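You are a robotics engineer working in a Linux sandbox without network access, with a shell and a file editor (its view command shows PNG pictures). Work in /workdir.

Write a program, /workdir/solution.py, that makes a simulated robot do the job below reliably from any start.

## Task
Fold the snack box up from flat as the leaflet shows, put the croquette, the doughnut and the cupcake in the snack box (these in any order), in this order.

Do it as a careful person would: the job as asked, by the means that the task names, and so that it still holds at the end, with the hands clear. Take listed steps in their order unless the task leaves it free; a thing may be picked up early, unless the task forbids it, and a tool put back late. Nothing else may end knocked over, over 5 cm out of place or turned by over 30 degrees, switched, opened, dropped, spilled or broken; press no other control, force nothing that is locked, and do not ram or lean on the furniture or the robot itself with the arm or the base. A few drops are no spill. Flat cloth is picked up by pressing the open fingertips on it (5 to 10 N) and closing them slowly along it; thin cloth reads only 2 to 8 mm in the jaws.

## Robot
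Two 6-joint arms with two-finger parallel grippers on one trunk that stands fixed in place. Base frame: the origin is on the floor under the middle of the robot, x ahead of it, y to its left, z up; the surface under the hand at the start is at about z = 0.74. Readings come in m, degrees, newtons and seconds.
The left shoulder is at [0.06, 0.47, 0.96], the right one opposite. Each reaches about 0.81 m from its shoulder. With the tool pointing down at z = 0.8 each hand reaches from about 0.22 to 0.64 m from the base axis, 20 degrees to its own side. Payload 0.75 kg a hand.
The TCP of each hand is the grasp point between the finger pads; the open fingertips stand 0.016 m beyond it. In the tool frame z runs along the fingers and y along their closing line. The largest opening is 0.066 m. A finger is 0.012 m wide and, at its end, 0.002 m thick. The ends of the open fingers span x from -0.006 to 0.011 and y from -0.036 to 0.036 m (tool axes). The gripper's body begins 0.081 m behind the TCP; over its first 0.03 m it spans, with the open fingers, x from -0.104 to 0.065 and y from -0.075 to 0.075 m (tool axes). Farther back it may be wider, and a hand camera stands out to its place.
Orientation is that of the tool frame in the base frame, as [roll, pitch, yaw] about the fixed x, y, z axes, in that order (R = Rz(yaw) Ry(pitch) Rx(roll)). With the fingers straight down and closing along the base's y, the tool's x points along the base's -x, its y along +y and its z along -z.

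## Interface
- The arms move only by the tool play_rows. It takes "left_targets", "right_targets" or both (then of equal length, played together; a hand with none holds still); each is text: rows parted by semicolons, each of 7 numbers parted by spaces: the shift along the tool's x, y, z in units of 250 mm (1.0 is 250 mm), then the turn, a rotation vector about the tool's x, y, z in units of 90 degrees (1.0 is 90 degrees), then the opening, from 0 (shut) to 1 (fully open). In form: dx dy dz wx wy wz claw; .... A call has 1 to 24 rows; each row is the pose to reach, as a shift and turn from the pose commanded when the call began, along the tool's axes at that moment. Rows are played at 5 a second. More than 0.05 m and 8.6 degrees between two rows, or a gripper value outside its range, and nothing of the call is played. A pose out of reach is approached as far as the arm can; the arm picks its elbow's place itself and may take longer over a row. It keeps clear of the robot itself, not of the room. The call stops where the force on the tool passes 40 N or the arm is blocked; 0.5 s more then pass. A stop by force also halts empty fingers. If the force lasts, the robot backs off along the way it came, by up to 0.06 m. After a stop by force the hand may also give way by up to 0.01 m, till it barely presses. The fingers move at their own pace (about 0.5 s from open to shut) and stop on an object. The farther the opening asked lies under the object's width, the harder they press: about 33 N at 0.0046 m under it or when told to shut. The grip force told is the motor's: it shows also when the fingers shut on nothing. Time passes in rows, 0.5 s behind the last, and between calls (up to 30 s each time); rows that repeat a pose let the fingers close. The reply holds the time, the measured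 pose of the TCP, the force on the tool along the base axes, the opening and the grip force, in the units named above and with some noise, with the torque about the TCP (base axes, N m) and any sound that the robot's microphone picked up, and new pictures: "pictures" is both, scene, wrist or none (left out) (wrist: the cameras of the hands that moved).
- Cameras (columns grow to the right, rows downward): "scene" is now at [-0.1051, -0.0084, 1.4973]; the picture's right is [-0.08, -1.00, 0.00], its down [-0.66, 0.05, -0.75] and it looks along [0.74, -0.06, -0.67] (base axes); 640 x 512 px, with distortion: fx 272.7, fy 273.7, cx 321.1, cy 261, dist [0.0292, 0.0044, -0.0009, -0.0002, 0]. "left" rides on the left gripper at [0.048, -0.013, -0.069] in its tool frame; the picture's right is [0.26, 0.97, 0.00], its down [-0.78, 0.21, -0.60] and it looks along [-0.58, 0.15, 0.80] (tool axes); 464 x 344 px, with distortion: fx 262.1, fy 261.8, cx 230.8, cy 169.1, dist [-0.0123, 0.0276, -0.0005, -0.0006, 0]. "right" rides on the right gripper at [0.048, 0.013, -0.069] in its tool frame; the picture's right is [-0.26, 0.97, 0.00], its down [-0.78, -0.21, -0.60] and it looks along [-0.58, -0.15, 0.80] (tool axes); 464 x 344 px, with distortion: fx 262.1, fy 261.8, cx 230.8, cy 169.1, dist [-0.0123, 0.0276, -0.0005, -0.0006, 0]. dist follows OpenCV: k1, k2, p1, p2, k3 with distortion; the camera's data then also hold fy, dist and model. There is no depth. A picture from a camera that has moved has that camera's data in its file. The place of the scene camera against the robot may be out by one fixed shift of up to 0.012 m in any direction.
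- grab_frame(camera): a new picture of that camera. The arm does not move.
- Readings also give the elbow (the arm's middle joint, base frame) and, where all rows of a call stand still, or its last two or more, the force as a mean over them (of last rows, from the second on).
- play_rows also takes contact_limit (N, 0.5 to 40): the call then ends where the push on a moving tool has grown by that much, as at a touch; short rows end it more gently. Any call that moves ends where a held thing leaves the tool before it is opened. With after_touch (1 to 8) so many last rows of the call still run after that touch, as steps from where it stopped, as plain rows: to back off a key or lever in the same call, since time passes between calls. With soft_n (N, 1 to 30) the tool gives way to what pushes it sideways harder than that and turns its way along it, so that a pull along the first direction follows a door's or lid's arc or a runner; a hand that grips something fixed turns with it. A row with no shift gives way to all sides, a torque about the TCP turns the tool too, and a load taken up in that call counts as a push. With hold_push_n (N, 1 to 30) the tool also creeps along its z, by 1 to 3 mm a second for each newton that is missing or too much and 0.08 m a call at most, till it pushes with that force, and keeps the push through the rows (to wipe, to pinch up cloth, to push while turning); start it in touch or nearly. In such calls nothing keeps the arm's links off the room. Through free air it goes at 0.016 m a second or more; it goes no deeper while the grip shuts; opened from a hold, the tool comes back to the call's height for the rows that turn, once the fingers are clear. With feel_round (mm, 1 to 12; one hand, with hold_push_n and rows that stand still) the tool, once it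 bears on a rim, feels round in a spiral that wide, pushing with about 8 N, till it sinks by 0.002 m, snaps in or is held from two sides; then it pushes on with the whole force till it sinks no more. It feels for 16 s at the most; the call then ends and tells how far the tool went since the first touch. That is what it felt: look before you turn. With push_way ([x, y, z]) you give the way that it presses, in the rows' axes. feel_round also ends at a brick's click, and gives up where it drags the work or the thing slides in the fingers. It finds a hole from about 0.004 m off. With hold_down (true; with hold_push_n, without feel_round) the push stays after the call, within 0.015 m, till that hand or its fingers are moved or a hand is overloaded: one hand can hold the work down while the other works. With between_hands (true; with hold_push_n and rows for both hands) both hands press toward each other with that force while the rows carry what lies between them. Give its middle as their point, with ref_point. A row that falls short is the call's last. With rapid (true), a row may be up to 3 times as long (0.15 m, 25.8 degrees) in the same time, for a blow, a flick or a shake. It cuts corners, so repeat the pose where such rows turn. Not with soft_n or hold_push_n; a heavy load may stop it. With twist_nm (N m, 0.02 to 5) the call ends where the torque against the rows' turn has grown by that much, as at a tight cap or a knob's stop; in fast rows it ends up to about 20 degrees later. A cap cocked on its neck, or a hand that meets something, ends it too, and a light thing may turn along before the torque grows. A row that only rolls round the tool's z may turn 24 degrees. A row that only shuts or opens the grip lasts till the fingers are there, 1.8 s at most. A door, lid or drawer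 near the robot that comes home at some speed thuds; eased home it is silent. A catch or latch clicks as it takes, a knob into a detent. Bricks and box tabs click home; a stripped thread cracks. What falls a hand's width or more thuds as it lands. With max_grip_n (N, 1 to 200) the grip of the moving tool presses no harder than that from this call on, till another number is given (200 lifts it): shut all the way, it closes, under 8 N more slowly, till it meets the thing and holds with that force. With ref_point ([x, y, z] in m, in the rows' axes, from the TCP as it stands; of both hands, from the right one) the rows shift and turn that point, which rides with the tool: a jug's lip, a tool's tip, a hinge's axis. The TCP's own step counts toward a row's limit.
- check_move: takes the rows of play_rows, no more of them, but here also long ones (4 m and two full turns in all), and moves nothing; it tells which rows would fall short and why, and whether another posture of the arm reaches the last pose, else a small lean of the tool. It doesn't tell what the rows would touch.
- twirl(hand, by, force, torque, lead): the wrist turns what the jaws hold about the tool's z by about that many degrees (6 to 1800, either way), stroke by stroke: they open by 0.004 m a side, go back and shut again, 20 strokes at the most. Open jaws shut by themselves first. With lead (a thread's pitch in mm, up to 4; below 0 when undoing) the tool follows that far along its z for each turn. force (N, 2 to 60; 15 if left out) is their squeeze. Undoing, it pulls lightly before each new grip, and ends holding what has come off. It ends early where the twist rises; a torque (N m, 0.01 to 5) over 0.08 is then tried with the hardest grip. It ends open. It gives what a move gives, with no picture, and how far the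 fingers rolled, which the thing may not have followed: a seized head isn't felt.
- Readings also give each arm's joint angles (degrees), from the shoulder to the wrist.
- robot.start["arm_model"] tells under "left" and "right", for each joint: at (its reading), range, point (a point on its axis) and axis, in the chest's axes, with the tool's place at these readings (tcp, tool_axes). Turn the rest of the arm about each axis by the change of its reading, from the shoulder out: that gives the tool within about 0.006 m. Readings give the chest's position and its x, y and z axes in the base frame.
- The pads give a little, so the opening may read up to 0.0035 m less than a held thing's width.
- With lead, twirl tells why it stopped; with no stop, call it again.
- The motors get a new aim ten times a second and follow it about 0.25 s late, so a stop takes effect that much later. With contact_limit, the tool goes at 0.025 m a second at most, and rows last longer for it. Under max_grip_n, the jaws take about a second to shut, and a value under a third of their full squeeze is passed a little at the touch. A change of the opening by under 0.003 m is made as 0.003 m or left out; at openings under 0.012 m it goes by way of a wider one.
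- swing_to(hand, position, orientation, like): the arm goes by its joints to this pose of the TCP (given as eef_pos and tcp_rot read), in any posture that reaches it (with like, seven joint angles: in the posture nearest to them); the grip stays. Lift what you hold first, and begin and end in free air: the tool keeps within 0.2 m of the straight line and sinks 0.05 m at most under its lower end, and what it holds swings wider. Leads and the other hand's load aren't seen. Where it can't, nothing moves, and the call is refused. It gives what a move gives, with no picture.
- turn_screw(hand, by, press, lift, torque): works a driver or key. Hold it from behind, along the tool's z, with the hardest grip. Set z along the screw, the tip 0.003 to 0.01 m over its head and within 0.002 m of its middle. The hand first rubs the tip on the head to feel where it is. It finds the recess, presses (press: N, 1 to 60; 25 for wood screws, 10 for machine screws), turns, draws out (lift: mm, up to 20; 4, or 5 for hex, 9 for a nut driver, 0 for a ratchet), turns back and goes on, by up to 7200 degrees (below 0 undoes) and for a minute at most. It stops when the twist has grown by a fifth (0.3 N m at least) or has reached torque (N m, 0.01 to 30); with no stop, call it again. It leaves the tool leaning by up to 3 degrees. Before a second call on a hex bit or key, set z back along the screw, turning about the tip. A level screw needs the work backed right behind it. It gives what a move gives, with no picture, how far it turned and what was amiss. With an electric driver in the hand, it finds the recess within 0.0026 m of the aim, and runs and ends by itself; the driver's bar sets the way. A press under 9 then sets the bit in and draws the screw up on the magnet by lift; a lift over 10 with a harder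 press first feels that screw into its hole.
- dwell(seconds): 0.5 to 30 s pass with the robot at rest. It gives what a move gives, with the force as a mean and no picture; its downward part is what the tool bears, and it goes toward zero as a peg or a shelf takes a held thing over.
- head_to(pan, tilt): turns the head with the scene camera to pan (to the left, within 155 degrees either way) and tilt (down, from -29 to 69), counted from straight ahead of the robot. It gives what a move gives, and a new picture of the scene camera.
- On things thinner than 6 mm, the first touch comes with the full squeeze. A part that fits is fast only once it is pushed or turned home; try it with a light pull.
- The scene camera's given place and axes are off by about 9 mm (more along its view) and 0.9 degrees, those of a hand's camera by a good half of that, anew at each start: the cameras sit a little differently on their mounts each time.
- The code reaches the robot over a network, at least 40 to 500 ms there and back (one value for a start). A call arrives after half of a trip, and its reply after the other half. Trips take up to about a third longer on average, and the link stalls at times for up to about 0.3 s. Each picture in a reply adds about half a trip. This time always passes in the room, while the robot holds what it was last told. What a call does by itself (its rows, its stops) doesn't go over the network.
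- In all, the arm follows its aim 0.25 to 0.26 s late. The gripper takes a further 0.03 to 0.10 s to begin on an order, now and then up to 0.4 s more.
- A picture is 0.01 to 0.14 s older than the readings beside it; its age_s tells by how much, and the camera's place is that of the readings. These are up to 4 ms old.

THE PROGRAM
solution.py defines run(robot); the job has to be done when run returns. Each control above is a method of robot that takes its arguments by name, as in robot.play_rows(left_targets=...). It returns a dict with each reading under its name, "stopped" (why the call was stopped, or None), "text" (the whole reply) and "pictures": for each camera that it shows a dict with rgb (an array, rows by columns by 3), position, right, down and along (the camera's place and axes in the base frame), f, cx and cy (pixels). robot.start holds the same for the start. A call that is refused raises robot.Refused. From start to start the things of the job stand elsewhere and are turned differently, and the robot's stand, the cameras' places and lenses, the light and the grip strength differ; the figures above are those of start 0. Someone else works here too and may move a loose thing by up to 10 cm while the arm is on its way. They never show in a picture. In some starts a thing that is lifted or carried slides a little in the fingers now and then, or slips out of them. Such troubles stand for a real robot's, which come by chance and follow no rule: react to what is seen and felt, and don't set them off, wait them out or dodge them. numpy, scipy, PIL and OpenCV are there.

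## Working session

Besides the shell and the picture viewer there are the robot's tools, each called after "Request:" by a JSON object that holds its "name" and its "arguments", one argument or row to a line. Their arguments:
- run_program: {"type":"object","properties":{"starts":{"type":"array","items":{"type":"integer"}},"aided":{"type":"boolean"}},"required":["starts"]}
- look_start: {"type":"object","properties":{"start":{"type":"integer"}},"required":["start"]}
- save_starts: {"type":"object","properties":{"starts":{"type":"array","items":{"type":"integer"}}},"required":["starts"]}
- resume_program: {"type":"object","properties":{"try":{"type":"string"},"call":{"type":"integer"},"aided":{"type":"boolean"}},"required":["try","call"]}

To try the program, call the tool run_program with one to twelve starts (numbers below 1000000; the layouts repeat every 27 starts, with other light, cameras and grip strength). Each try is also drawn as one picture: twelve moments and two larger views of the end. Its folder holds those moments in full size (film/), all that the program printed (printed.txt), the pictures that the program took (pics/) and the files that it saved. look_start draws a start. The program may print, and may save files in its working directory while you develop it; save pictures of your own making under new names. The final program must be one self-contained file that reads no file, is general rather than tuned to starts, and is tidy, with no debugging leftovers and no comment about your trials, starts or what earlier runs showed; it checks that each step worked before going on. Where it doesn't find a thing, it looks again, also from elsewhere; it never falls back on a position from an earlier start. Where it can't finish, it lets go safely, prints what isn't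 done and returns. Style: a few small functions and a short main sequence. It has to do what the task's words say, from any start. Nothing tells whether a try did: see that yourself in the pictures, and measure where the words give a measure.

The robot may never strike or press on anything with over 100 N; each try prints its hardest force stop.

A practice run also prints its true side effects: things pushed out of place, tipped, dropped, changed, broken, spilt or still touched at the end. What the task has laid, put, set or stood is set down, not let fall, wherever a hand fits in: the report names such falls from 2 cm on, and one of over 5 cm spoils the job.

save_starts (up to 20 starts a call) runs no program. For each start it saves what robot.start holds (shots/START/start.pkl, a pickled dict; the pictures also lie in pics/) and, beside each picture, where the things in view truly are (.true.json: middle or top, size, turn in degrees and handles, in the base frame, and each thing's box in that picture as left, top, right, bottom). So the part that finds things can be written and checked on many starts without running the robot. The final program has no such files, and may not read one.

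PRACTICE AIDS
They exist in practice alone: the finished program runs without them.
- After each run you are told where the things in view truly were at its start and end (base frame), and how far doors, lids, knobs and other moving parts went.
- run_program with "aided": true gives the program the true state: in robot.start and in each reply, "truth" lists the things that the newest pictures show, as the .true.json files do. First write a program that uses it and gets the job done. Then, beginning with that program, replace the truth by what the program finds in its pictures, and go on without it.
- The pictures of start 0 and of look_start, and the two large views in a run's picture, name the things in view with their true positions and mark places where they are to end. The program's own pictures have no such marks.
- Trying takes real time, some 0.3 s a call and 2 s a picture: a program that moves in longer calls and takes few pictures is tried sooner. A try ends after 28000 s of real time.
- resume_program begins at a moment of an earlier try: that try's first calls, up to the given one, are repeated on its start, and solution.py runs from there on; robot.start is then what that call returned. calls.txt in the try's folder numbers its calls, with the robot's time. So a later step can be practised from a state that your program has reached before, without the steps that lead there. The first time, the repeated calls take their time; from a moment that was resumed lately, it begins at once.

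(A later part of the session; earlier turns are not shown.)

```bash
cd /workdir && cat src/c_hand.py src/d_walls.py
```

```text
# ---------------------------------------------------------------- hands

class Hand:
    """One arm. Its aim is the commanded (position, axes, claw); rise and twist correct its readings.

    Both hands share the reply, which always holds the newest readings.
    """

    def __init__(self, robot, name, reply):
        self.robot, self.name, self.reply = robot, name, reply
        self.side = 1 if name == 'left' else -1
        self.shoulder = np.array([0.06, 0.47 * self.side, 0.96])
        self.rise, self.twist, self.spin, self.tilts = 0.0, np.eye(3), 0.0, [np.zeros(3)]
        self.clicks, self.load = 0, None
        self.aim = (*self.pose, 1.0)
        self.mount = calibrate(robot.start['pictures'][name], *self.read_pose)

    def read(self, key):
        return np.array(self.reply[f'{self.name}_{key}'], float)

    @property
    def read_pose(self):
        return self.read('eef_pos'), Rotation.from_euler('xyz', self.read('tcp_rot'), degrees=True).as_matrix()

    @property
    def pose(self):
        p, R = self.read_pose
        return p + UP * self.rise, self.twist @ R

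    @property
    def gap(self):
        return float(self.read('opening'))

    @property
    def usual_twist(self):
        return turn(UP, self.spin) @ rotation(np.median(self.tilts, 0))

    def correct(self, rise, twist):
        p, R, claw = self.aim
        self.aim = p + UP * (rise - self.rise), twist @ self.twist.T @ R, claw
        self.rise, self.twist = rise, twist

    def give(self, force):
        """How far the soft arm has to be commanded aside to push with this force; it is softest about its waist."""
        out = (self.pose[0] - self.shoulder) * LEVEL
        across = np.cross(UP, out)
        return force * 0.001 + across * (across @ force) * (1 / 48 - 0.001 / (out @ out))

    def sync(self):
        """Counts the next move from where the hand really is."""
        self.aim = (*self.pose, self.aim[2])

    def ease(self):
        """Counts the load as lag, so that the next move takes it off."""
        self.aim = (self.pose[0] - self.give(self.read('force')), *self.aim[1:])

    def move(self, *path, step=0.03, swing=8, **options):
        """Goes through waypoints (position, axes, claw), where None keeps a value; returns why it stopped early."""
        rows = [self.aim]
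        for waypoint in path:
            p0, R0, c0 = start = rows[-1]
            p, R, claw = (old if new is None else new for old, new in zip(start, waypoint))
            w = turn_between(R0, R)
            count = 1 + int(max(length(p - p0) / step, length(w) / swing))
            rows += [(p0 + (p - p0) * t, R0 @ rotation(w * t), c0 + (claw - c0) * t)
                     for t in np.arange(1, count + 1) / count]
        for first in range(1, len(rows), 22):
            why = self.play(rows[first:first + 22], options)
            row = re.search(r'in row (\d+)', why or '')
            if row and 'held thing' in why:
                rest = rows[min(first + int(row[1]), len(rows) - 1):]
                return self.move(*rest, step=step * 1.5, swing=swing, **options)
            if why:
                return why
        return None

    def play(self, rows, options):
        p0, R0, _ = self.aim
        numbers = [(*(R0.T @ self.twist @ (p - p0) / 0.25), *(turn_between(R0, R) / 90), np.clip(claw, 0, 1))
                   for p, R, claw in rows]
        text = ';'.join(' '.join(f'{number:.5f}' for number in row) for row in numbers)
        self.reply.update(self.robot.play_rows(**{self.name + '_targets': text}, **options))
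        self.aim = rows[-1]
        self.clicks += self.reply['text'].count('click')
        if self.reply['stopped']:
            self.sync()
        return self.reply['stopped']

    def shift(self, by, **options):
        return self.move((self.aim[0] + by, None, None), **options)

    def grip(self, claw, rows, **options):
        self.move(*[(None, None, claw)] * rows, **options)

    def pressing(self, force):
        """The options for rows that press down with this force."""
        return dict(hold_push_n=force, push_way=(self.aim[1].T @ self.twist @ -UP).tolist())

    def press(self, force, rows, **options):
        self.move(*[STAY] * rows, **self.pressing(force), **options)

    def wait(self, seconds):
        self.reply.update(self.robot.dwell(seconds=seconds))

    def settle(self, p, R, claw, tolerance=0.0015, **options):
        """Goes to a pose in free air and takes out the arm's lag."""
        self.move((p, R, claw), **options)
        for _ in range(3):
            if length(self.pose[0] - p) < tolerance and length(turn_between(self.pose[1], R)) < 1.5:
                break
            self.sync()
            self.move((p, R, claw), **options)

    def follow(self, path, most=0.014, gain=0.6, lag=np.inf, relief=None):
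        """Keeps to a path against a load, leading it by no more than most; tells whether it got to the end.

        It gives up where the hand lags its aim by more than lag, and steps aside by relief where it jams.
        """
        lead = np.zeros(3)
        for p, R, claw in path:
            stopped = self.move((p + lead, R, claw), STAY, step=0.006, swing=4)
            if stopped or length(p + lead - self.pose[0]) > lag:
                return False
            lead = lead + gain * (p - self.pose[0])
            lead *= most / max(most, length(lead))
            for _ in range(3):
                if relief is not None and self.read('force')[2] > 13:
                    self.move((self.aim[0] + relief, None, None), STAY, STAY)
                    lead = lead + relief
        return True

    def let_go(self, claw=0.4):
        for _ in range(3):
            p, R = self.pose
            if not self.move((p, None, claw), STAY, (p - R[:, 2] * 0.04 + UP * 0.04, None, claw), step=0.015):
                break
        self.sync()

    def park(self):
        self.move((np.array([0.33, 0.38 * self.side, 0.98]), down(X, (-Y * self.side, 20)), 1))

    def view(self, target, R, distance):
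        """Puts the hand's camera this far from a target, and takes its picture and the head's."""
        eye, axes = self.mount
        self.move((target - R @ (axes @ unit([0, -0.12, 1]) * distance + eye), R, 1))
        self.move(STAY, pictures='both')
        p, R = self.read_pose
        return View(self.reply['pictures'][self.name], p, self.usual_twist @ R, self.mount, self.gap)

    def snap(self):
        self.move(STAY, pictures='wrist')
        return View(self.reply['pictures'][self.name], *self.pose, self.mount, self.gap)

    def blobs(self):
        """Balls that cover the gripper, for what it hides in a picture."""
        (p, R), half = self.pose, self.gap / 2
        sizes = (0, 0.015 + half), (0.03, 0.025 + half), (0.06, 0.04 + half), (0.13, 0.095), (0.2, 0.06)
        return [(p - R[:, 2] * back, size) for back, size in sizes]


# ---------------------------------------------------------------- measuring the box

def find_blank(robot):
    for pan in (None, 10, -10, 25):
        reply = robot.grab_frame(camera='scene') if pan is None else robot.head_to(pan=pan, tilt=50)
        x, _, share = fit_box(head_view(reply), Box([0.42, 0.1, 0]), [], 0.3, 90)
        if share > 0.5:
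            return Box(x[:3])
    raise Failed('the flat box is not to be seen')


def look(hand, box, R, offset, free=(), guesses=(), holder=None, distance=0.25):
    """Measures the box from above. That also shows the hand's true height and tilt; the head gives the yaw."""
    for higher, shift, least in (0, 0.04, 0.75), (0.05, 0.12, 0.7), (0.025, 0.06, 0.62), (0.07, 0.12, 0.53):
        view = hand.view(box.centre + offset, R, distance + higher)
        view.blobs = holder.blobs() if holder else []
        x, creases, share = best_fit(view, box, free, guesses, shift, 250 * shift)
        if share < least:
            continue
        box.place, box.creases = x[:3].copy(), creases
        seen, _, share = fit_box(head_view(hand.reply, filter(None, (hand, holder))), box, [], 0.035, 10)
        spin = seen[2] - x[2] if share > 0.4 else 0
        box.place = np.r_[(view.p + turn(UP, spin) @ (box.centre - view.p))[:2], x[2] + spin]
        hand.correct(x[3], turn(UP, spin) @ rotation(x[4:7]) @ hand.usual_twist)
        hand.spin += spin
        hand.tilts.append(np.median(hand.tilts, 0) + x[4:7])
        return view, x
    raise Failed('the box is not to be seen')


def seen_by_head(hand, box, expected):
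    """The box's x, y and yaw as the head camera has them, or None; the expected place is preferred."""
    view = head_view(hand.robot.grab_frame(camera='scene'), [hand])
    near, wide = (fit_box(view, Box(expected, box.creases), [], shift, yaw) for shift, yaw in ((0, 3), (0.11, 15)))
    x, _, share = wide if wide[2] > near[2] + 0.15 else near
    return x[:3] if share > 0.45 else None


# ---------------------------------------------------------------- the long walls

def touch_down(hand, point, R, claw, toward=None, clearance=0):
    p = tip_at(point, R, claw, toward)[0]
    hand.move((p + UP * (clearance + 0.07), R, claw))
    hand.settle(p + UP * (clearance + 0.014), R, claw)
    if not hand.shift(-UP * (clearance + 0.04), contact_limit=5):
        raise Failed('the table is not where it should be')


def drag(hand, box, to):
    """Slides the blank with the fingertips pressed on its floor."""
    spot, way = box.centre + box.left * 0.06, np.r_[to - box.place[:2], 0]
    touch_down(hand, spot, down(-box.left), 0)
    hand.press(8, 4)
    hand.move((hand.aim[0] + way * Y, None, None), (hand.aim[0] + way, None, None), step=0.01, **hand.pressing(8))
    hand.ease()
    box.place[:2] += (hand.pose[0] - spot)[:2]
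    hand.move((hand.pose[0] + UP * 0.08, None, None), step=0.015)
    hand.sync()


def pin_floor(hand, box, side, margin, force):
    """One fingertip presses on the floor and pulls till the blank yields; the hand then tilts till the other one
    stands on the table, a margin outside the wall's edge. Returns the inner tip's place and the tilt."""
    out, rest, tilt = side * box.far, box.creases['wall', side], -4
    inner = box.centre + out * (HALF_WIDTH + WALL_HEIGHT * cos(rest) + margin - JAWS)
    touch_down(hand, inner, down(-box.left, (-out, tilt)), 1, -out, WALL_HEIGHT * sin(rest))
    hand.press(force, 6)
    start = hand.pose[0]
    for pull in (3, 5, 7, 9, 11, 13):
        aim = hand.aim[0] + 0.8 * hand.give(hand.read('force') * LEVEL - out * pull)
        hand.move((aim, None, None), STAY, STAY, step=0.005, **hand.pressing(force))
        if (start - hand.pose[0]) @ out > 0.003:
            break
    inner, torque = hand.aim[0] + tip(hand.aim[1], 1, -out), hand.read('wrist_torque')
    while tilt < 14 and (hand.read('wrist_torque') - torque) @ np.cross(out, UP) < 0.35:
        tilt += 1
        hand.move(tip_at(inner, down(-box.left, (-out, tilt)), 1, -out), STAY, **hand.pressing(force))
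    return inner - out * 0.002, tilt


def lever_wall(hand, box, side, margin):
    """With the floor pinned, the jaws squeeze the flat wall's edge and tilt to lift it; returns the true margin.

    The jaws stay wider than the wall, since a fingertip that slides into the crease can get wedged there.
    """
    out = side * box.far
    squeeze, force, creep = (17, 21, 0.0003) if box.creases['wall', side] < 6 else (12, 16, 0)
    inner, tilt = pin_floor(hand, box, side, margin, force)
    p = inner - tip(down(-box.left, (-out, tilt)), 1 - margin / JAWS, -out)
    hand.move((p, None, 0.62), STAY, STAY, max_grip_n=squeeze, **hand.pressing(force))
    found = JAWS - hand.gap if hand.gap > 0.045 else None
    for deg in (9, 18, 27):
        if found is None or hand.gap < max(0.0486, JAWS - found - 0.008):
            break
        R = down(-box.left, (-out, tilt - deg))
        if hand.move((inner - out * deg * creep - tip(R, hand.gap / JAWS, -out), R, 0.725), STAY, swing=1.5,
                     step=0.008, max_grip_n=squeeze - (deg - 8) * 0.28, **hand.pressing(force)):
            break
    hand.ease()
    hand.wait(3)
    p, R = hand.pose
    inner = p + tip(R, hand.gap / JAWS, -out)
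    hand.move((p, R, None), tip_at(inner + UP * 0.004, R, 1, -out),
              tip_at(inner + UP * 0.07, down(-box.left), 1, -out), step=0.01)
    hand.sync()
    box.creases['wall', side] += 8
    return found


def about_crease(hand, crease, out, deg):
    """The waypoints that turn the hand inward about a long wall's crease."""
    p, R, _ = hand.aim
    turns = (turn(np.cross(out, UP), part) for part in np.linspace(0, deg, 9))
    return [(crease + Q @ (p - crease), Q @ R, None) for Q in turns]


def grab_wall(hand, box, side, R, offset=0):
    """Shuts the jaws on the faces of a steep wall."""
    out = side * box.far
    p = arc(box.centre + offset + out * HALF_WIDTH + UP * HALF_CARD, out, UP, box.creases['wall', side], 0.033)
    hand.move((p - R[:, 2] * 0.06 + UP * 0.04, R, 0.9))
    hand.settle(p - R[:, 2] * 0.06, R, 0.9)
    hand.settle(p, R, 0.9, step=0.015)
    hand.move(*[(None, None, claw) for claw in (0.7, 0.5, 0.3, 0.15, 0, 0, 0)], max_grip_n=200)


def scoop_wall(hand, box, side, R, tilt, margin):
    """The jaws close on a partly raised wall while they rise with its edge; where they stall, they bend it on."""
    def edge(deg):
        return arc(box.centre + out * HALF_WIDTH, out, UP, deg, WALL_HEIGHT)

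    out, rest = side * box.far, box.creases['wall', side]
    depth = WALL_HEIGHT * sin(rest)
    touch_down(hand, edge(rest) - UP * depth + out * margin, R, 1, out, depth)
    table = hand.pose[0][2] + tip(R, 1, out)[2]
    hand.press(4, 3)
    outer = hand.aim[0] + tip(R, 1, out) - out * (margin + depth * sin(tilt) / cos(tilt))
    for part in np.split(np.linspace(rest, 90 - tilt if depth > 0.018 else rest + 25, 12), 4):
        path = []
        for deg in part:
            claw = 0.8 * depth * cos(deg + tilt) / sin(deg + tilt) / JAWS
            path += [tip_at(outer + edge(deg) - edge(rest), R, claw, out), STAY]
        hand.move(*path, max_grip_n=200, step=0.008, **hand.pressing(4))
    hand.grip(0, 4, **hand.pressing(4))
    hand.sync()
    if hand.gap > 0.0045:
        outer = hand.pose[0] + tip(R, hand.gap / JAWS, out)
        bent = np.degrees(np.arcsin(np.clip((depth + outer[2] - table) / WALL_HEIGHT, 0, 0.9))) - 5
        crease = outer * LEVEL + UP * TABLE + out * (depth * sin(tilt) - WALL_HEIGHT * cos(bent))
        path = about_crease(hand, crease, out, np.clip(68 - bent, 20, 45))
        hand.move(*path, swing=4, **hand.pressing(4))
        hand.wait(3)
        hand.move(*path[::-1], swing=4)
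        box.creases['wall', side] = 33


def pinch_wall(hand, box, side, margin):
    """Tells whether the wall ends upright and flat between the jaws."""
    out, rest = side * box.far, box.creases['wall', side]
    tilt = min(20, 90 - rest) if rest > 50 else 15
    R = down(-box.left, (-out, tilt))
    if rest > 50:
        grab_wall(hand, box, side, R)
        hand.press(4, 4)
        hand.sync()
    else:
        scoop_wall(hand, box, side, R, tilt, margin)
    if not holds_card(hand):
        return False
    crease = hand.pose[0] + R[:, 2] * (hand.pose[0][2] - TABLE - HALF_CARD) / cos(tilt)
    hand.move(*about_crease(hand, crease, out, tilt))
    box.place[:2] += out[:2] * ((crease - box.centre) @ out - HALF_WIDTH)
    box.creases['wall', side] = 90
    note_load(hand, box)
    return holds_card(hand)


def holds_card(hand, thickest=0.0045):
    return 0.001 < hand.gap < thickest


def note_load(hand, box):
    hand.load = hand.pose[0], hand.aim[1], box.place.copy()


def carry(hand, box, to, yaw=0):
    """Slides the box by its pinched wall."""
    p, R, place = hand.load
    Q = turn(UP, yaw - place[2])
    p = np.r_[to, TABLE] + Q @ (p - np.r_[place[:2], TABLE])
    hand.shift(UP * 0.012)
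    hand.settle(p + UP * 0.006, Q @ R, 0, step=0.02, swing=5, tolerance=0.004)
    hand.press(5, 8)
    hand.ease()
    box.place = np.r_[to + (hand.pose[0] - p)[:2], yaw]
    note_load(hand, box)


def sprung_back(deg):
    """Where a long wall stays after it has been bent this far."""
    return 0.675 * (deg - 18)


def overfold(hand, box, side, deg):
    """Card springs back, so the pinched wall is bent well past upright and kept there a while."""
    hand.sync()
    hand.shift(hand.give(-6 * UP))
    path = about_crease(hand, hand.aim[0] - UP * (hand.pose[0][2] - TABLE - HALF_CARD), side * box.far, deg - 90)
    hand.move(*path, step=0.01)
    hand.wait(6)
    hand.move(*path[::-1], step=0.01)
    box.creases['wall', side] = sprung_back(deg)


def fold_long_wall(hand, box, side, lifting_spot, folding_spot, deg):
    """Levers the wall up until the jaws can take it, then overfolds it to deg, looking before every step."""
    margin, walls = 0.009, [('wall', s) for s in SIDES]
    guesses = [{('wall', side): guess} for guess in (10, 35, 60, 85)]
    for _ in range(16):
        look(hand, box, down(-box.left), side * box.far * 0.065, walls, guesses)
        if box.creases['wall', side] > sprung_back(deg) - 11:
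            return
        if length(box.place[:2] - lifting_spot) > 0.07:
            drag(hand, box, lifting_spot)
        elif box.creases['wall', side] < 17:
            found = lever_wall(hand, box, side, margin)
            margin = np.clip(margin + (0.004 if found is None else 0.009 - found), 0.002, 0.02)
        elif pinch_wall(hand, box, side, margin + 0.001):
            carry(hand, box, folding_spot)
            if holds_card(hand):
                overfold(hand, box, side, deg)
            hand.let_go()
        else:
            hand.let_go(1)
    raise Failed('a long wall does not stay up')


def fold_long_walls(hand, box):
    """Draws the blank clear of the tray and folds its long walls; the second has less room to overfold."""
    folding_spot = np.array([max(box.place[0] - 0.04, 0.4), 0.31])
    look(hand, box, down(-box.left), box.left * 0.03, distance=0.3)
    lifting_spot = np.array([max(box.place[0] - 0.02, 0.4), 0.29 + 0.06 * min(box.far[1], 0)])
    drag(hand, box, lifting_spot)
    fold_long_wall(hand, box, -1, lifting_spot, folding_spot, 145)
    fold_long_wall(hand, box, 1, folding_spot, folding_spot, 127)


# ---------------------------------------------------------------- holding the box by its far wall

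UPRIGHT = 88


def hold(hand, box):
    """Takes the far wall, with the gripper leaning away from the other hand's end."""
    away = hand.side * box.left
    higher, free = (0.06, []) if box.rigid else (0, [('wall', s) for s in SIDES])
    for _ in range(3):
        look(hand, box, down(-away, (-away, 35)), box.far * 0.03 + UP * higher, free)
        away = hand.side * box.left
        grab_wall(hand, box, 1, down(-away, (-away, 35), (-box.far, 90 - box.creases['wall', 1])), away * 0.02)
        if holds_card(hand, 0.01):
            return note_load(hand, box)
        hand.let_go(1)
    raise Failed('the far wall does not get between the jaws')


def slide(hand, box, to, yaw=0):
    """Carries the held box to a place, and takes it again if it slips out."""
    for _ in range(3):
        if not holds_card(hand, 0.01):
            hand.let_go(1)
            hold(hand, box)
        carry(hand, box, to, yaw)
        if holds_card(hand, 0.01):
            return
    raise Failed('the box does not stay in the jaws')


def held_angle(hand, box):
    closing = hand.pose[1][:, 1]
    return 90 + np.degrees(np.arcsin(closing[2] * np.sign(closing @ box.far)))


def steady(hand, box, deg=UPRIGHT):
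    """Sets the held wall to this angle, while it is still free, and presses the box on the table."""
    if not holds_card(hand, 0.01):
        slide(hand, box, box.place[:2].copy())
    for _ in range(3):
        hand.sync()
        if not box.rigid:
            path = about_crease(hand, hand.aim[0] * LEVEL + UP * TABLE, box.far, deg - held_angle(hand, box))
            hand.move(path[-1], swing=4)
            box.creases['wall', 1] = deg
        hand.press(10, 8, hold_down=True)
        if box.rigid or abs(deg - held_angle(hand, box)) < 1:
            return
```

```bash
cd /workdir && cat dev_solution.py harness.py && cat s.sh p.sh && cat v/g2.py && ls runs/078_start1002 runs/078_start1002/pics | head -80
```

```text
import sys; sys.path.insert(0,'/workdir')
import harness as H, final as S, numpy as np
from final import *
def init(W):
    r=W['robot']; reply=dict(r.start); W['L'],W['R']=Hand(r,'left',reply),Hand(r,'right',reply); withdraw(W['R'],W['L'])
    W['box']=box=find_blank(r); r.box=box; W['x']=max(box.place[0]-.04,.40)
def walls(W): fold_long_walls(W['L'],W['box'])
def hold1(W): hold(W['L'],W['box']); slide(W['L'],W['box'],[.39,.165]); S.steady(W['L'],W['box'])
def fold_ears(h,box,o): look_at_end(h,box,o); S.fold_ear(h,box,o,-1); S.fold_ear(h,box,o,1)
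def ears1(W): fold_ears(W['R'],W['box'],W['L'])
def raise1(W): raise_flap(W['R'],W['box'],W['L'])
def slide1(W): slide(W['L'],W['box'],[.385,.09])
def roll1(W): lock_flap(W['R'],W['box'],W['L'])
def hold2(W):
    L,R,box=W['L'],W['R'],W['box']; R.park(); slide(L,box,[.39,.075]); L.let_go(); L.park(); hold(R,box); slide(R,box,[.39,.075]); S.steady(R,box)
def ears2(W): fold_ears(W['L'],W['box'],W['R'])
def raise2(W): raise_flap(W['L'],W['box'],W['R'])
def slide2(W): slide(W['R'],W['box'],[.39,.075])
def roll2(W): lock_flap(W['L'],W['box'],W['R'])
def bring(W): W['L'].park(); turn_box(W['R'],W['box'],max(.38,W['x']-.05))
def food0(W): pack(W['R'],W['box'],FOODS[0])
def food1(W): pack(W['R'],W['box'],FOODS[1])
def food2(W): pack(W['R'],W['box'],FOODS[2])
def end(W): withdraw(W['R'],W['L']); W['robot'].p('inside',[f.name for f in W['box'].inside])
STEPS=[(f.__name__,f) for f in (init,walls,hold1,ears1,raise1,slide1,roll1,hold2,ears2,raise2,slide2,roll2,bring,food0,food1,food2,end)]
def run(robot): H.start(robot,STEPS,watched=('pinch_wall','roll_flap','squeeze_flap','sweep_ear','steady'))
import sys,os,glob,pickle,inspect,re,time,traceback
sys.path.insert(0,'/workdir')
import numpy as np, final as S
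np.set_printoptions(precision=1,suppress=True,linewidth=200)
def truth_creases(truth,far):
    T={t['name']:t for t in truth}; b=T.get('snack box')
    if not b: return None,{}
    ax=S.turn(S.UP,b['yaw'])@S.Y; g=1 if ax@far>0 else -1; a={}; b=dict(b)
    for n,t in T.items():
        if 'now' not in t: continue
        w=n.split()[2:]; s=g if 'back' in w else -g; k=g if 'left' in w else -g
        a[('ear',s,k) if 'ear' in w else ('outer',k) if 'outer' in w else ('inner',k) if 'inner' in w else ('strip',k) if 'top' in w else ('wall',s)]=t['now']
    return b,a
def short(key): return {'wall':'','ear':'e','outer':'o','strip':'s','inner':'i'}[key[0]]+(('F' if key[1]>0 else 'N') if key[0] in('wall','ear') else '')+('' if key[0]=='wall' else 'l' if key[-1]>0 else 'r')
def cre(a,least=1.5): return ' '.join(f'{short(k)}{a[k]:.0f}' for k in S.FLAT if k in a and abs(a[k])>least)
def a_folded(box): return bool(box and box.creases['inner',1]>90)
class Proxy:
    def __init__(s,robot):
        s.r=robot; s.start=robot.start; s.Refused=robot.Refused; s.n=0; s.log=open('log.txt','w'); s.out=open('out.txt','w'); s.last=robot.start; s.truth=robot.start.get('truth',[]); s.box=None; s.fn=''; s.nl=0
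    def p(s,*a): print(*a,file=s.out,flush=True); print('>>',*a,file=s.log,flush=True)
    def state(s):
        b,a=truth_creases(s.truth,s.box.far if s.box else S.X)
        return '' if not b else f"[{b['centre'][0]*1e3:.0f} {b['centre'][1]*1e3:.0f} y{b['yaw']%180-90:.0f}"+(f" t{b['tilt']}" if b['tilt'] else '')+f"] {cre(a)}"+s.foods(b)
    def foods(s,b):
        if a_folded(s.box) is False: return ''
        return ''.join(f" {t['name'][:3]}{((np.array(t['centre'])-b['centre'])*1e3).round().astype(int)}"+(f"t{t['tilt']}" if t['tilt'] else '') for t in s.truth if t['name'] in('croquette','cupcake','doughnut'))
    def __getattr__(s,name):
        def f(**k):
            r=getattr(s.r,name)(**k); s.n+=1; s.last={**s.last,**r}; s.truth=r.get('truth',s.truth)
            st=[f'{x.function}:{x.lineno}' if i==0 else x.function for i,x in enumerate(x for x in inspect.stack(0) if x.filename.endswith('final.py') and x.function not in('move','shift','wait','play','grip','press'))]
            line=f"#{s.n} {s.last['time']:.0f}s {'<'.join(st[:2])}"
            for h in ('left','right'):
                if h+'_targets' in k or name=='dwell' or k.get('hand')==h:
                    p=np.array(r[h+'_eef_pos'])-[0,0,.74]; line+=f" {h[0]}{(p*1e3).round().astype(int)} F{np.array(r[h+'_force']).round().astype(int)} o{r[h+'_opening']*1e3:.0f} g{r[h+'_grip_force']:.0f}"
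            why=r['stopped'] or ''; why='touch' if 'as much as was asked' in why else why[:70]
            extra=[l[:110] for l in r['text'].split('\n') if not l.startswith(('time','left_','right_','chest','head','left joints','right joints','stopped in','stops so far','truth')) and l.strip() and name=='play_rows']
            line=re.sub(' +',' ',f"{line} {s.state()} {why} {' '.join(extra)}")
            print(line,file=s.log,flush=True)
            if extra or (why and why!='touch'): print(' !',line,file=s.out,flush=True)
            return r
        return f
def start(robot,steps,use_truth=(),begin=None,until=None,watched=()):
    """steps: list of (name, function(W)); W is a dict of the program's state"""
    P=Proxy(robot); W={}; names=[n for n,_ in steps]; first=0
    if robot.start['time']>0:
        for f in sorted(glob.glob('/workdir/runs/*/ck_*.pkl'))[::-1]:
            c=pickle.load(open(f,'rb'))
            if abs(c['time']-robot.start['time'])<.05 and np.allclose(c['pos'],robot.start['left_eef_pos'],atol=.002): break
        else: raise SystemExit('no checkpoint')
        W=c['W']; P.n=c['n']; first=names.index(begin) if begin else names.index(c['after'])+1; P.box=W.get('box')
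        if P.box: P.box.inside={f:v for g,v in P.box.inside.items() for f in S.FOODS if f.name==g.name}
        shared=dict(robot.start)
        for v in W.values():
            if isinstance(v,S.Hand): v.robot=P; v.reply=shared; v.shoulder=np.array([.06,.47*v.side,.96])
    W['robot']=P; fit=S.fit_box; best=S.best_fit
    def spy(view,box,free,*a,**k):
        r=fit(view,box,free,*a,**k)
        if view.opening is None:
            b,true=truth_creases(P.truth,box.far); P.p(f"      scene y{r[0][2]-(b['yaw']%180-90) if b else 99:.1f} q{r[2]:.2f}") if r[2]<.45 or (b and abs(r[0][2]-(b['yaw']%180-90))>2) else 0
            pickle.dump(dict(pic=view.pic,p=view.p,R=view.R,mount=view.mount,opening=None,blobs=view.blobs,place=box.place.copy(),creases=dict(box.creases),free=free,true=true,b=b,args=(a,k)),open(f'scene{P.n:03d}.pkl','wb'))
        return r
    def spy2(view,box,free,*a):
        b,true=truth_creases(P.truth,box.far)
        pickle.dump(dict(pic=view.pic,p=view.p,R=view.R,mount=view.mount,opening=view.opening,blobs=view.blobs,place=box.place.copy(),creases=dict(box.creases),free=free,true=true,b=b,unsure=a[0],args=(a[1:],{})),open(f'look{P.n:03d}.pkl','wb'))
        box.creases.update({k:v for k,v in true.items() if k[0] in use_truth})
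        r=best(view,box,[f for f in free if f[0] not in use_truth],*a); x=r[0]
        d='' if not b else f"d{((x[:2]-b['centre'][:2])*1e3).round().astype(int)} y{x[2]-(b['yaw']%180-90):.0f}"
        (P.p if r[-1]<.8 or any(abs(r[1][f]-true.get(f,0))>8 for f in free) else lambda t: print('>>',t,file=P.log))(re.sub(' +',' ',f" look#{P.n} {d} dz{x[3]*1e3:.0f} w{x[4:6]} q{r[-1]:.2f} "+' '.join(f"{short(f)}{r[1][f]:.0f}/{true.get(f,np.nan):.0f}" for f in free if f[0] not in use_truth)))
        return r
    match=S.match_food
    def spy3(view,food,*a):
        t=[t for t in P.truth if t['name']==food.name]
        pickle.dump(dict(pic=view.pic,p=view.p,R=view.R,mount=view.mount,opening=view.opening,args=a,name=food.name,true=t),open(f'food{P.n:03d}{food.name[:3]}.pkl','wb'))
        return match(view,food,*a)
    S.match_food=spy3
    S.fit_box=spy; S.best_fit=spy2
    def watch(name):
        f=getattr(S,name)
        def g(*a,**k):
            r=f(*a,**k)
            if name=='steady' and not a[1].rigid: P.p(f"  held {S.held_angle(a[0],a[1]):.1f} true {truth_creases(P.truth,a[1].far)[1].get(('wall',1),np.nan):.1f}"); return r
            P.p(f"  {name} #{P.n} {'' if r is None else round(float(r),4)} o{a[0].gap*1e3:.0f} {P.state()}"); return r
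        setattr(S,name,g)
    for n in watched: watch(n)
    for name,f in steps[first:]:
        try: f(W)
        except S.Failed as e: P.p('FAILED',name,e,P.state()); break
        except Exception: P.p('CRASH',name,traceback.format_exc()[-600:]); break
        P.box=W.get('box'); P.p(f"== {name} #{P.n} {P.last['time']:.0f}s {P.state()}")
        hands=[v for v in W.values() if isinstance(v,S.Hand)]; replies=[h.reply for h in hands]
        for h in hands: h.robot=None; h.reply={k:v for k,v in h.reply.items() if k!='pictures'}
        pickle.dump(dict(W={k:v for k,v in W.items() if k!='robot'},n=P.n,time=P.last['time'],pos=P.last['left_eef_pos'],after=name),open(f'ck_{P.n:03d}.pkl','wb'))
        for h,r in zip(hands,replies): h.robot=P; h.reply=r
        if name==until: break
# s.sh RUN : one line per start: held/true wall angles, clicks, retries, stops
for r in runs/$1_start*; do echo -n "$(basename $r | sed s/_start/./): "; grep "held [0-9]" $r/out.txt | awk '{printf "%.0f/%.0f ",$2,$4}'; echo -n "clicks $(grep -o click $r/log.txt | wc -l) thud $(grep -o thud $r/log.txt | wc -l) ears $(grep -c sweep_ear\ # $r/out.txt) rolls $(grep -c roll_flap\ # $r/out.txt) reach $(grep -c 'out of reach' $r/log.txt) "; grep "force on\|pinch_wall.* 0.0\|roll_flap.* 0.0\|squeeze_flap.* 0.0\|FAILED\|CRASH" $r/out.txt | sed 's/ \[.*//; s/ [lr]\[.*//' | tr -s ' ' | tr '\n' ';'; grep -h "look#" $r/log.txt | sed 's/.*look#\([0-9]*\).* q\([0-9.]*\).*/\1 \2/' | awk '$2<0.73{printf " q%s:%s",$1,$2}'; echo; done
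# p.sh RUN START FROM TO : compact log lines
awk -v a=$3 -v b=$4 '/^#/{n=substr($1,2)+0} n>=a&&n<=b' /workdir/runs/$(printf %03d $1)_start$2/log.txt | sed 's/<raise_wall//; s/eN[lr]-[0-9]*//g; /dwell/s/r\[ 3[0-9 -]*\] F[^]]*] o66 g0//' | cut -c1-${5:-170}
import re,sys
for f in sys.argv[1:]:
    out=''; seen=set(); on=False
    for l in open(f'/workdir/runs/{f}/log.txt'):
        m=re.match(r'#(\d+) \d+s (follow:\d+<roll_flap|roll_flap:\d+<lock_(?:end|flap)) ([lr])\[',l)
        if l.startswith('>>   roll_flap'): seen.add(h); on=False
        if not m: continue
        h=m[3]
        if h in seen: continue
        a=lambda n:(re.search(rf' {n}(\d+)',l) or [0,'0'])[1]
        if not on: on=True; out+=f"\n{f[1:]} {h} F{a('F')} N{a('N')}:"; last=None
        s=f" {a('o'+h)}/{a('s'+h)}/{a('i'+h)}"+(f"n{a('N')}" if h=='r' else '')
        if int(a('s'+h))>12 and s!=last and int(a('s'+h))+int(a('i'+h))<172: out+=s
        last=s
    print(out,end='')
runs/078_start1002:
calls.txt
film
film.png
pics
printed.txt
solution.py

runs/078_start1002/pics:
000_left.json
000_left.png
000_right.json
000_right.png
000_scene.json
000_scene.png
004_scene.json
004_scene.png
007_left.json
007_left.png
007_scene.json
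007_scene.png
018_left.json
018_left.png
018_scene.json
018_scene.png
047_left.json
047_left.png
047_scene.json
047_scene.png
079_left.json
079_left.png
079_scene.json
079_scene.png
106_left.json
106_left.png
106_scene.json
106_scene.png
135_left.json
135_left.png
135_scene.json
135_scene.png
137_left.json
137_left.png
137_scene.json
137_scene.png
171_left.json
171_left.png
171_scene.json
171_scene.png
186_left.json
186_left.png
186_scene.json
186_scene.png
219_left.json
219_left.png
219_scene.json
219_scene.png
230_left.json
230_left.png
230_scene.json
230_scene.png
259_left.json
259_left.png
259_scene.json
259_scene.png
261_left.json
261_left.png
261_scene.json
261_scene.png
278_right.json
278_right.png
278_scene.json
278_scene.png
305_right.json
305_right.png
305_scene.json
305_scene.png
332_right.json
332_right.png
332_scene.json
```

```bash
cd /workdir && cp dev_solution.py solution.py && sed -n 370,440p runs/078_start1002/calls.txt | cut -c1-200
```

```text
370 591.4 s play_rows
371 592.2 s play_rows
372 593.1 s play_rows
373 595.3 s play_rows
374 596.5 s play_rows
375 597.4 s play_rows
376 598.2 s play_rows
377 599.0 s play_rows
378 599.8 s play_rows
379 600.6 s play_rows
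380 601.5 s play_rows
381 602.3 s play_rows
382 604.5 s play_rows
383 605.7 s play_rows
384 607.4 s play_rows
385 608.2 s play_rows
386 617.3 s play_rows
387 619.6 s play_rows
388 620.4 s play_rows
389 621.2 s play_rows
390 625.5 s play_rows
391 627.3 s play_rows
392 628.3 s play_rows
393 629.3 s play_rows
394 631.0 s play_rows
395 632.4 s play_rows
396 633.4 s play_rows
397 635.6 s play_rows
398 637.4 s play_rows
399 638.3 s play_rows
400 639.1 s play_rows
401 639.9 s play_rows
402 640.7 s play_rows
403 642.2 s play_rows
404 643.8 s play_rows
405 645.2 s play_rows
406 646.5 s play_rows
407 647.7 s play_rows
408 648.9 s play_rows
409 650.1 s play_rows
410 652.2 s play_rows
411 653.5 s play_rows
412 654.7 s play_rows
413 655.9 s play_rows
414 657.5 s play_rows
415 658.7 s play_rows
416 660.0 s play_rows
417 661.2 s play_rows
418 663.1 s play_rows
419 665.3 s play_rows
420 666.8 s play_rows
421 667.6 s play_rows
422 669.6 s play_rows
423 671.8 s play_rows
424 672.7 s play_rows
425 673.5 s play_rows
426 676.1 s play_rows
427 678.0 s play_rows
428 679.0 s play_rows
429 680.6 s play_rows
430 682.0 s play_rows
431 683.2 s play_rows
432 685.5 s play_rows
433 687.3 s play_rows
434 688.1 s play_rows
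435 689.0 s play_rows
436 689.9 s play_rows
437 690.7 s play_rows
438 692.1 s play_rows
439 694.2 s play_rows
440 695.6 s play_rows
```

Request:
{"name": "run_program", "arguments": {
  "starts": [1002,1024],
  "aided": true
}}

```text
start 1002: the program ran to its end; ended at 952 s after 627 calls; force stops 0; side effects: none; picture: runs/079_start1002/film.png
truly, at the start (base frame, m): snack box middle [0.355, 0.101, 0.741], turned 69.0 degrees; croquette middle [0.458, -0.357, 0.759], turned -43.0 degrees; snack box inside top [0.351, 0.103, 0.743], turned 69.0 degrees; doughnut middle [0.4, -0.419, 0.756], turned -43.0 degrees; cupcake middle [0.34, -0.483, 0.763], turned -43.0 degrees; snack box left wall top middle [0.301, -0.039, 0.741], turned to 0.0 degrees (shut 90.0, open 0.0); snack box left outer wall middle [0.311, -0.013, 0.741], turned to 0.0 degrees (shut 90.0, open 0.0); snack box left inner wall middle [0.292, -0.064, 0.741], turned to 0.0 degrees (shut 90.0, open 0.0); snack box left back ear middle [0.227, 0.017, 0.741], turned to 0.0 degrees (shut 90.0, open 0.0); snack box left front ear middle [0.394, -0.047, 0.741], turned to 0.0 degrees (shut 90.0, open 0.0); cake tray middle [0.4, -0.419, 0.746], turned -43.0 degrees; snack box back wall middle [0.27, 0.134, 0.741], turned to 0.0 degrees (shut 90.0, open 0.0); snack box front wall middle [0.44, 0.069, 0.741], turned to 0.0 degrees (shut 90.0, open 0.0); snack box right outer wall middle [0.399, 0.216, 0.741], turned to 0.0 degrees (shut 90.0, open 0.0); snack box right back ear middle [0.316, 0.249, 0.741], turned to 0.0 degrees (shut 90.0, open 0.0); snack box right front ear middle [0.483, 0.186, 0.741], turned to 0.0 degrees (shut 90.0, open 0.0)
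truly, at the end (base frame, m): snack box middle [0.37, 0.05, 0.741], turned 1.0 degrees; croquette middle [0.368, 0.047, 0.758], turned 91.0 degrees; snack box inside top [0.37, 0.054, 0.743], turned 1.0 degrees; doughnut middle [0.424, 0.053, 0.755], turned -49.0 degrees; cupcake middle [0.316, 0.041, 0.762], turned -41.0 degrees; cake tray middle [0.4, -0.419, 0.746], turned -43.0 degrees; snack box back wall middle [0.369, 0.116, 0.766], turned to 89.5 degrees (shut 90.0, open 0.0); snack box right back ear middle [0.464, 0.088, 0.765], turned to 89.6 degrees (shut 90.0, open 0.0); snack box left wall top middle [0.275, 0.048, 0.79], turned to 81.3 degrees (shut 90.0, open 0.0); snack box left inner wall middle [0.278, 0.048, 0.767], turned to 97.8 degrees (shut 90.0, open 0.0); snack box left outer wall middle [0.271, 0.048, 0.766], turned to 89.5 degrees (shut 90.0, open 0.0); snack box right wall top middle [0.465, 0.051, 0.79], turned to 89.0 degrees (shut 90.0, open 0.0); snack box right inner wall middle [0.461, 0.051, 0.766], turned to 90.1 degrees (shut 90.0, open 0.0); snack box right outer wall middle [0.468, 0.051, 0.766], turned to 89.4 degrees (shut 90.0, open 0.0); snack box front wall middle [0.371, -0.017, 0.766], turned to 90.2 degrees (shut 90.0, open 0.0)
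truly, parts that move: snack box left wall top turns from 90 (shut) to 0 (open) degrees: 0 at the start, -0.1 to 99.4 on the way, 81.3 at the end; snack box left outer wall turns from 90 (shut) to 0 (open) degrees: 0 at the start, 0 to 90.7 on the way, 89.5 at the end; snack box left inner wall turns from 90 (shut) to 0 (open) degrees: 0 at the start, -0.1 to 110.3 on the way, 97.8 at the end; snack box left back ear turns from 90 (shut) to 0 (open) degrees: 0 at the start, -15.4 to 137.9 on the way, 89.6 at the end; snack box left front ear turns from 90 (shut) to 0 (open) degrees: 0 at the start, 0 to 138.3 on the way, 89.6 at the end; snack box back wall turns from 90 (shut) to 0 (open) degrees: 0 at the start, 0 to 143.7 on the way, 89.5 at the end; snack box front wall turns from 90 (shut) to 0 (open) degrees: 0 at the start, 0 to 127.2 on the way, 90.2 at the end; snack box right outer wall turns from 90 (shut) to 0 (open) degrees: 0 at the start, 0 to 90.6 on the way, 89.4 at the end

start 1024: the program ran to its end; ended at 1227 s after 715 calls; force stops 1, the hardest at 40 N; side effects: none; picture: runs/079_start1024/film.png
truly, at the start (base frame, m): snack box middle [0.375, 0.037, 0.741], turned -108.0 degrees; croquette middle [0.38, -0.447, 0.759], turned -164.0 degrees; snack box inside top [0.379, 0.036, 0.743], turned -108.0 degrees; doughnut middle [0.358, -0.365, 0.756], turned -164.0 degrees; cupcake middle [0.334, -0.28, 0.763], turned -164.0 degrees; snack box right front ear middle [0.251, -0.052, 0.741], turned to 0.0 degrees (shut 90.0, open 0.0); snack box front wall middle [0.289, 0.066, 0.741], turned to 0.0 degrees (shut 90.0, open 0.0); snack box right outer wall middle [0.336, -0.079, 0.741], turned to 0.0 degrees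 (shut 90.0, open 0.0); snack box right wall top middle [0.328, -0.105, 0.741], turned to 0.0 degrees (shut 90.0, open 0.0); snack box right inner wall middle [0.319, -0.13, 0.741], turned to 0.0 degrees (shut 90.0, open 0.0); snack box right back ear middle [0.421, -0.109, 0.741], turned to 0.0 degrees (shut 90.0, open 0.0); snack box back wall middle [0.461, 0.008, 0.741], turned to 0.0 degrees (shut 90.0, open 0.0); snack box left front ear middle [0.33, 0.183, 0.741], turned to 0.0 degrees (shut 90.0, open 0.0); snack box left outer wall middle [0.414, 0.153, 0.741], turned to 0.0 degrees (shut 90.0, open 0.0); cake tray middle [0.358, -0.365, 0.746], turned -164.0 degrees; snack box left wall top middle [0.423, 0.179, 0.741], turned to 0.0 degrees (shut 90.0, open 0.0)
truly, at the end (base frame, m): snack box middle [0.392, 0.034, 0.741], turned 178.0 degrees; croquette middle [0.385, 0.034, 0.758], turned -91.0 degrees; snack box inside top [0.392, 0.03, 0.743], turned 178.0 degrees; doughnut middle [0.443, 0.036, 0.755], turned 176.0 degrees; cupcake middle [0.33, 0.035, 0.762], turned 162.0 degrees; cake tray middle [0.357, -0.365, 0.746], turned -164.0 degrees; snack box front wall middle [0.394, 0.101, 0.766], turned to 89.5 degrees (shut 90.0, open 0.0); snack box right wall top middle [0.297, 0.037, 0.79], turned to 81.6 degrees (shut 90.0, open 0.0); snack box right inner wall middle [0.3, 0.037, 0.767], turned to 97.5 degrees (shut 90.0, open 0.0); snack box right outer wall middle [0.293, 0.037, 0.766], turned to 89.5 degrees (shut 90.0, open 0.0); snack box back wall middle [0.39, -0.032, 0.766], turned to 90.3 degrees (shut 90.0, open 0.0); snack box left front ear middle [0.488, 0.068, 0.765], turned to 89.6 degrees (shut 90.0, open 0.0); snack box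 left wall top middle [0.487, 0.031, 0.789], turned to 93.7 degrees (shut 90.0, open 0.0); snack box left inner wall middle [0.483, 0.031, 0.765], turned to 85.5 degrees (shut 90.0, open 0.0); snack box left outer wall middle [0.49, 0.031, 0.766], turned to 89.4 degrees (shut 90.0, open 0.0)
truly, parts that move: snack box right front ear turns from 90 (shut) to 0 (open) degrees: 0 at the start, -14.2 to 137.4 on the way, 89.6 at the end; snack box front wall turns from 90 (shut) to 0 (open) degrees: 0 at the start, 0 to 143.1 on the way, 89.5 at the end; snack box right outer wall turns from 90 (shut) to 0 (open) degrees: 0 at the start, -0.9 to 90.7 on the way, 89.5 at the end; snack box right wall top turns from 90 (shut) to 0 (open) degrees: 0 at the start, 0 to 99.3 on the way, 81.6 at the end; snack box right inner wall turns from 90 (shut) to 0 (open) degrees: 0 at the start, 0 to 107.9 on the way, 97.5 at the end; snack box right back ear turns from 90 (shut) to 0 (open) degrees: 0 at the start, 0 to 139.8 on the way, 89.6 at the end; snack box back wall turns from 90 (shut) to 0 (open) degrees: 0 at the start, 0 to 128.8 on the way, 90.3 at the end; snack box left front ear turns from 90 (shut) to 0 (open) degrees: 0 at the start, -14.2 to 138.7 on the way, 89.6 at the end
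```

```bash
cd /workdir && cp final.py solution.py && ./s.sh 079 && cat runs/079_start1002/out.txt | cut -c1-200 && cat runs/079_start1024/out.txt | cut -c1-200 | tail -50
```

```text
079.1002: 88/85 88/86 88/85 clicks 4 thud 0 ears 4 rolls 2 reach 0 
079.1024: 88/87 88/87 88/87 clicks 4 thud 0 ears 4 rolls 2 reach 0  ! #122 224s lever_wall:677<fold_long_wall;
== init #3 6s [355 101 y-21] 
      scene y2.4 q0.72
  pinch_wall #82 1.0 o2 [420 242 y-18] N83
  pinch_wall #170 1.0 o2 [346 304 y0] F86 N83 eNl-3 eNr-3
== walls #181 301s [398 307 y0] F74 N83 eNl-3 eNr-3
  held 88.4 true 85.2
== hold1 #199 329s [401 161 y0] F85 N83 eNl-3 eNr-3
  sweep_ear #225  o0 [403 160 y0] F86 N80 eNr80
  sweep_ear #250  o0 [403 160 y-1] F86 N80 eFr81 eNr80
== ears1 #252 409s [403 160 y-1] F86 N80 eFr81 eNr80
  held 88.4 true 85.9
== raise1 #283 454s [410 163 y-1] F86 N80 or48 eFr84 eNr80
== slide1 #289 463s [389 87 y-2] F75 N80 or48 eFr81 eNr80
  held 88.5 true 85.1
  roll_flap #315 1.0 o45 [396 83 y-1] F86 N87 or90 sr99 ir52 eFr90 eNl-2 eNr90
  squeeze_flap #321 1.0 o8 [396 82 y0] F86 N86 or90 sr70 ir110 eFr90 eNr90
 ! #331 526s seat_tabs:1010<lock_flap r[392 -13 52] F[-1 1 10] o2 g0 [391 75 y0] F87 N87 or90 sr81 ir98 eFr90 eNl-2 eNr90 heard: click, click
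== roll1 #334 530s [388 69 y0 t1] F87 N88 or89 sr81 ir98 eFr90 eNl-2 eNr90
  steady #360  o2 [388 91 y-1] F90 N88 or90 sr81 ir98 eFr90 eNl-2 eNr90
== hold2 #360 570s [388 91 y-1] F90 N88 or90 sr81 ir98 eFr90 eNl-2 eNr90
  sweep_ear #384  o0 [391 94 y-1] F90 N89 or90 sr81 ir98 eNl78 eNr90
  sweep_ear #409  o0 [391 94 y-1] F90 N89 or90 sr81 ir98 eFl85 eNl78
== ears2 #411 646s [391 94 y-1] F90 N89 or90 sr81 ir98 eFl85 eNl78
  steady #412  o2 [391 94 y-1] F90 N89 or90 sr81 ir98 eFl85 eNl78
== raise2 #437 685s [403 99 y-1] F91 N88 ol49 or90 sr81 ir98 eFl88 eNl85
== slide2 #443 693s [377 91 y0] F91 N88 ol48 or90 sr81 ir98 eFl88 eNl85
  steady #444  o2 [379 94 y0] F91 N88 ol48 or90 sr81 ir98 eFl88 eNl85
  roll_flap #459 1.0 o45 [380 96 y1] F90 N88 ol90 or90 sl100 sr81 il54 ir98 eFl90 eNl90 eNr90
 ! #463 721s squeeze_flap:986<lock_flap l[378 190 22] F[-2 1 1] o13 g0 [381 96 y1] F90 N88 ol90 or90 sl79 sr81 il100 ir98 eFl90 eNl90 eNr90 stopped in row 2 (left hand): the held thing left the tool; 
 ! #464 722s squeeze_flap:986<lock_flap l[379 189 21] F[1 0 2] o10 g2 [381 96 y1] F90 N89 ol90 or90 sl81 sr81 il99 ir98 eFl90 eNl90 eNr90 heard: click, click
  squeeze_flap #466 1.0 o8 [381 96 y1] F90 N89 ol90 or90 sl81 sr81 il99 ir98 eFl90 eNl90 eNr90
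== roll2 #479 739s [382 96 y1] F90 N89 ol89 or90 sl89 sr81 il90 ir98 eFl90 eNl90 cro[  76 -453   17] dou[  18 -515   14] cup[ -42 -579   21]
== bring #495 763s [372 56 y-87] F90 N89 ol89 or90 sl89 sr81 il90 ir98 eFl90 eNl90 cro[  86 -413   18] dou[  28 -475   15] cup[ -32 -539   22]
== food0 #535 825s [370 56 y-87] F90 N90 ol89 or90 sl89 sr81 il90 ir98 eFl90 eNl90 cro[-2 -3 17] dou[  30 -475   15] cup[ -30 -539   22]
== food1 #579 886s [370 56 y-87] F90 N90 ol89 or90 sl89 sr81 il90 ir98 eFl90 eNl90 cro[-2 -3 17] dou[  30 -475   15] cup[-54 -10  21]
== food2 #625 947s [370 50 y-89] F90 N90 ol89 or90 sl89 sr81 il90 ir98 eFl90 eNl90 cro[-2 -3 17] dou[54  3 14] cup[-54  -9  21]
inside ['croquette', 'cupcake', 'doughnut']
== end #627 952s [370 50 y-89] F90 N90 ol89 or90 sl89 sr81 il90 ir98 eFl90 eNl90 cro[-2 -3 17] dou[54  3 14] cup[-54  -9  21]
== hold2 #354 626s [397 86 y-1] F90 N88 or90 sr81 ir98 eFr90 eNr90
  sweep_ear #378  o0 [400 90 y-1] F90 N89 or90 sr81 ir98 eNl81 eNr90
  sweep_ear #399  o0 [401 90 y-1] F91 N90 or90 sr82 ir98 eFl85 eNl81
== ears2 #401 706s [401 90 y-1] F91 N90 or90 sr82 ir98 eFl85 eNl81
  steady #402  o2 [401 91 y-1] F91 N90 or90 sr82 ir98 eFl85 eNl81
== raise2 #426 750s [412 96 y-1] F91 N88 ol49 or90 sr82 ir98 eFl88 eNl86
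== slide2 #432 759s [392 81 y0 t1] F91 N88 ol49 or90 sr82 ir98 eFl88 eNl86
  steady #433  o2 [394 84 y0] F91 N88 ol49 or90 sr82 ir98 eFl88 eNl86
  roll_flap #448 1.0 o44 [396 87 y0] F90 N88 ol90 or90 sl100 sr82 il56 ir98 eFl90 eNl90
 ! #452 792s squeeze_flap:986<lock_flap l[399 179 26] F[ 1 -1 0] o13 g0 [396 89 y0] F91 N88 ol90 or90 sl70 sr82 il109 ir98 eFl90 eNl90 stopped in row 2 (left hand): the held thing left the tool; the c
 ! #453 793s squeeze_flap:986<lock_flap l[397 180 25] F[ 2 -2 0] o10 g2 [396 89 y0] F91 N89 ol90 or90 sl81 sr82 il100 ir98 eFl90 eNl90 heard: click, click
  squeeze_flap #455 1.0 o8 [396 89 y0] F91 N89 ol90 or90 sl81 sr82 il100 ir98 eFl90 eNl90
== roll2 #467 813s [396 89 y0] F91 N89 ol89 or90 sl94 sr82 il85 ir98 eFl90 eNl90 cro[ -16 -536   17] dou[ -38 -454   14] cup[ -62 -369   21]
      scene y-179.6 q1.00
== bring #483 840s [393 39 y89] F90 N90 ol89 or90 sl94 sr82 il85 ir98 eFl90 eNl90 cro[ -13 -486   18] dou[ -35 -404   15] cup[ -59 -319   22]
      scene y-179.7 q1.00
      scene y-179.6 q1.00
      scene y-180.2 q1.00
      scene y-180.2 q1.00
      scene y-179.6 q1.00
== food0 #520 904s [393 39 y89] F90 N90 ol89 or90 sl94 sr82 il85 ir98 eFl90 eNl90 cro[-7  0 17] dou[ -35 -404   15] cup[ -59 -319   22]
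      scene y-179.5 q1.00
      scene y-179.4 q1.00
      scene y-180.0 q1.00
      scene y-180.0 q1.00
      scene y-179.9 q1.00
== food1 #559 967s [393 39 y89] F90 N90 ol89 or90 sl94 sr82 il85 ir98 eFl90 eNl90 cro[-7  0 17] dou[ -35 -404   15] cup[-62  -1  21]
      scene y-179.9 q1.00
      scene y-179.9 q1.00
      scene y-180.1 q1.00
      scene y-180.1 q1.00
      scene y-180.0 q1.00
      scene y-180.1 q1.00
      scene y-180.0 q1.00
      scene y-180.1 q1.00
      scene y-180.0 q1.00
      scene y-179.9 q1.00
      scene y-180.0 q1.00
      scene y-180.1 q1.00
      scene y-180.0 q1.00
      scene y-179.9 q1.00
      scene y-180.1 q1.00
      scene y-180.0 q1.00
      scene y-180.1 q1.00
      scene y-180.0 q1.00
      scene y-179.9 q1.00
      scene y-180.0 q1.00
== food2 #713 1222s [392 34 y88] F90 N90 ol89 or90 sl94 sr82 il86 ir98 eFl90 eNl90 cro[-7  0 17] dou[51  2 14] cup[-62   1  21]
inside ['croquette', 'cupcake']
== end #715 1227s [392 34 y88] F90 N90 ol89 or90 sl94 sr82 il86 ir98 eNl90 cro[-7  0 17] dou[51  2 14] cup[-62   1  21]
```

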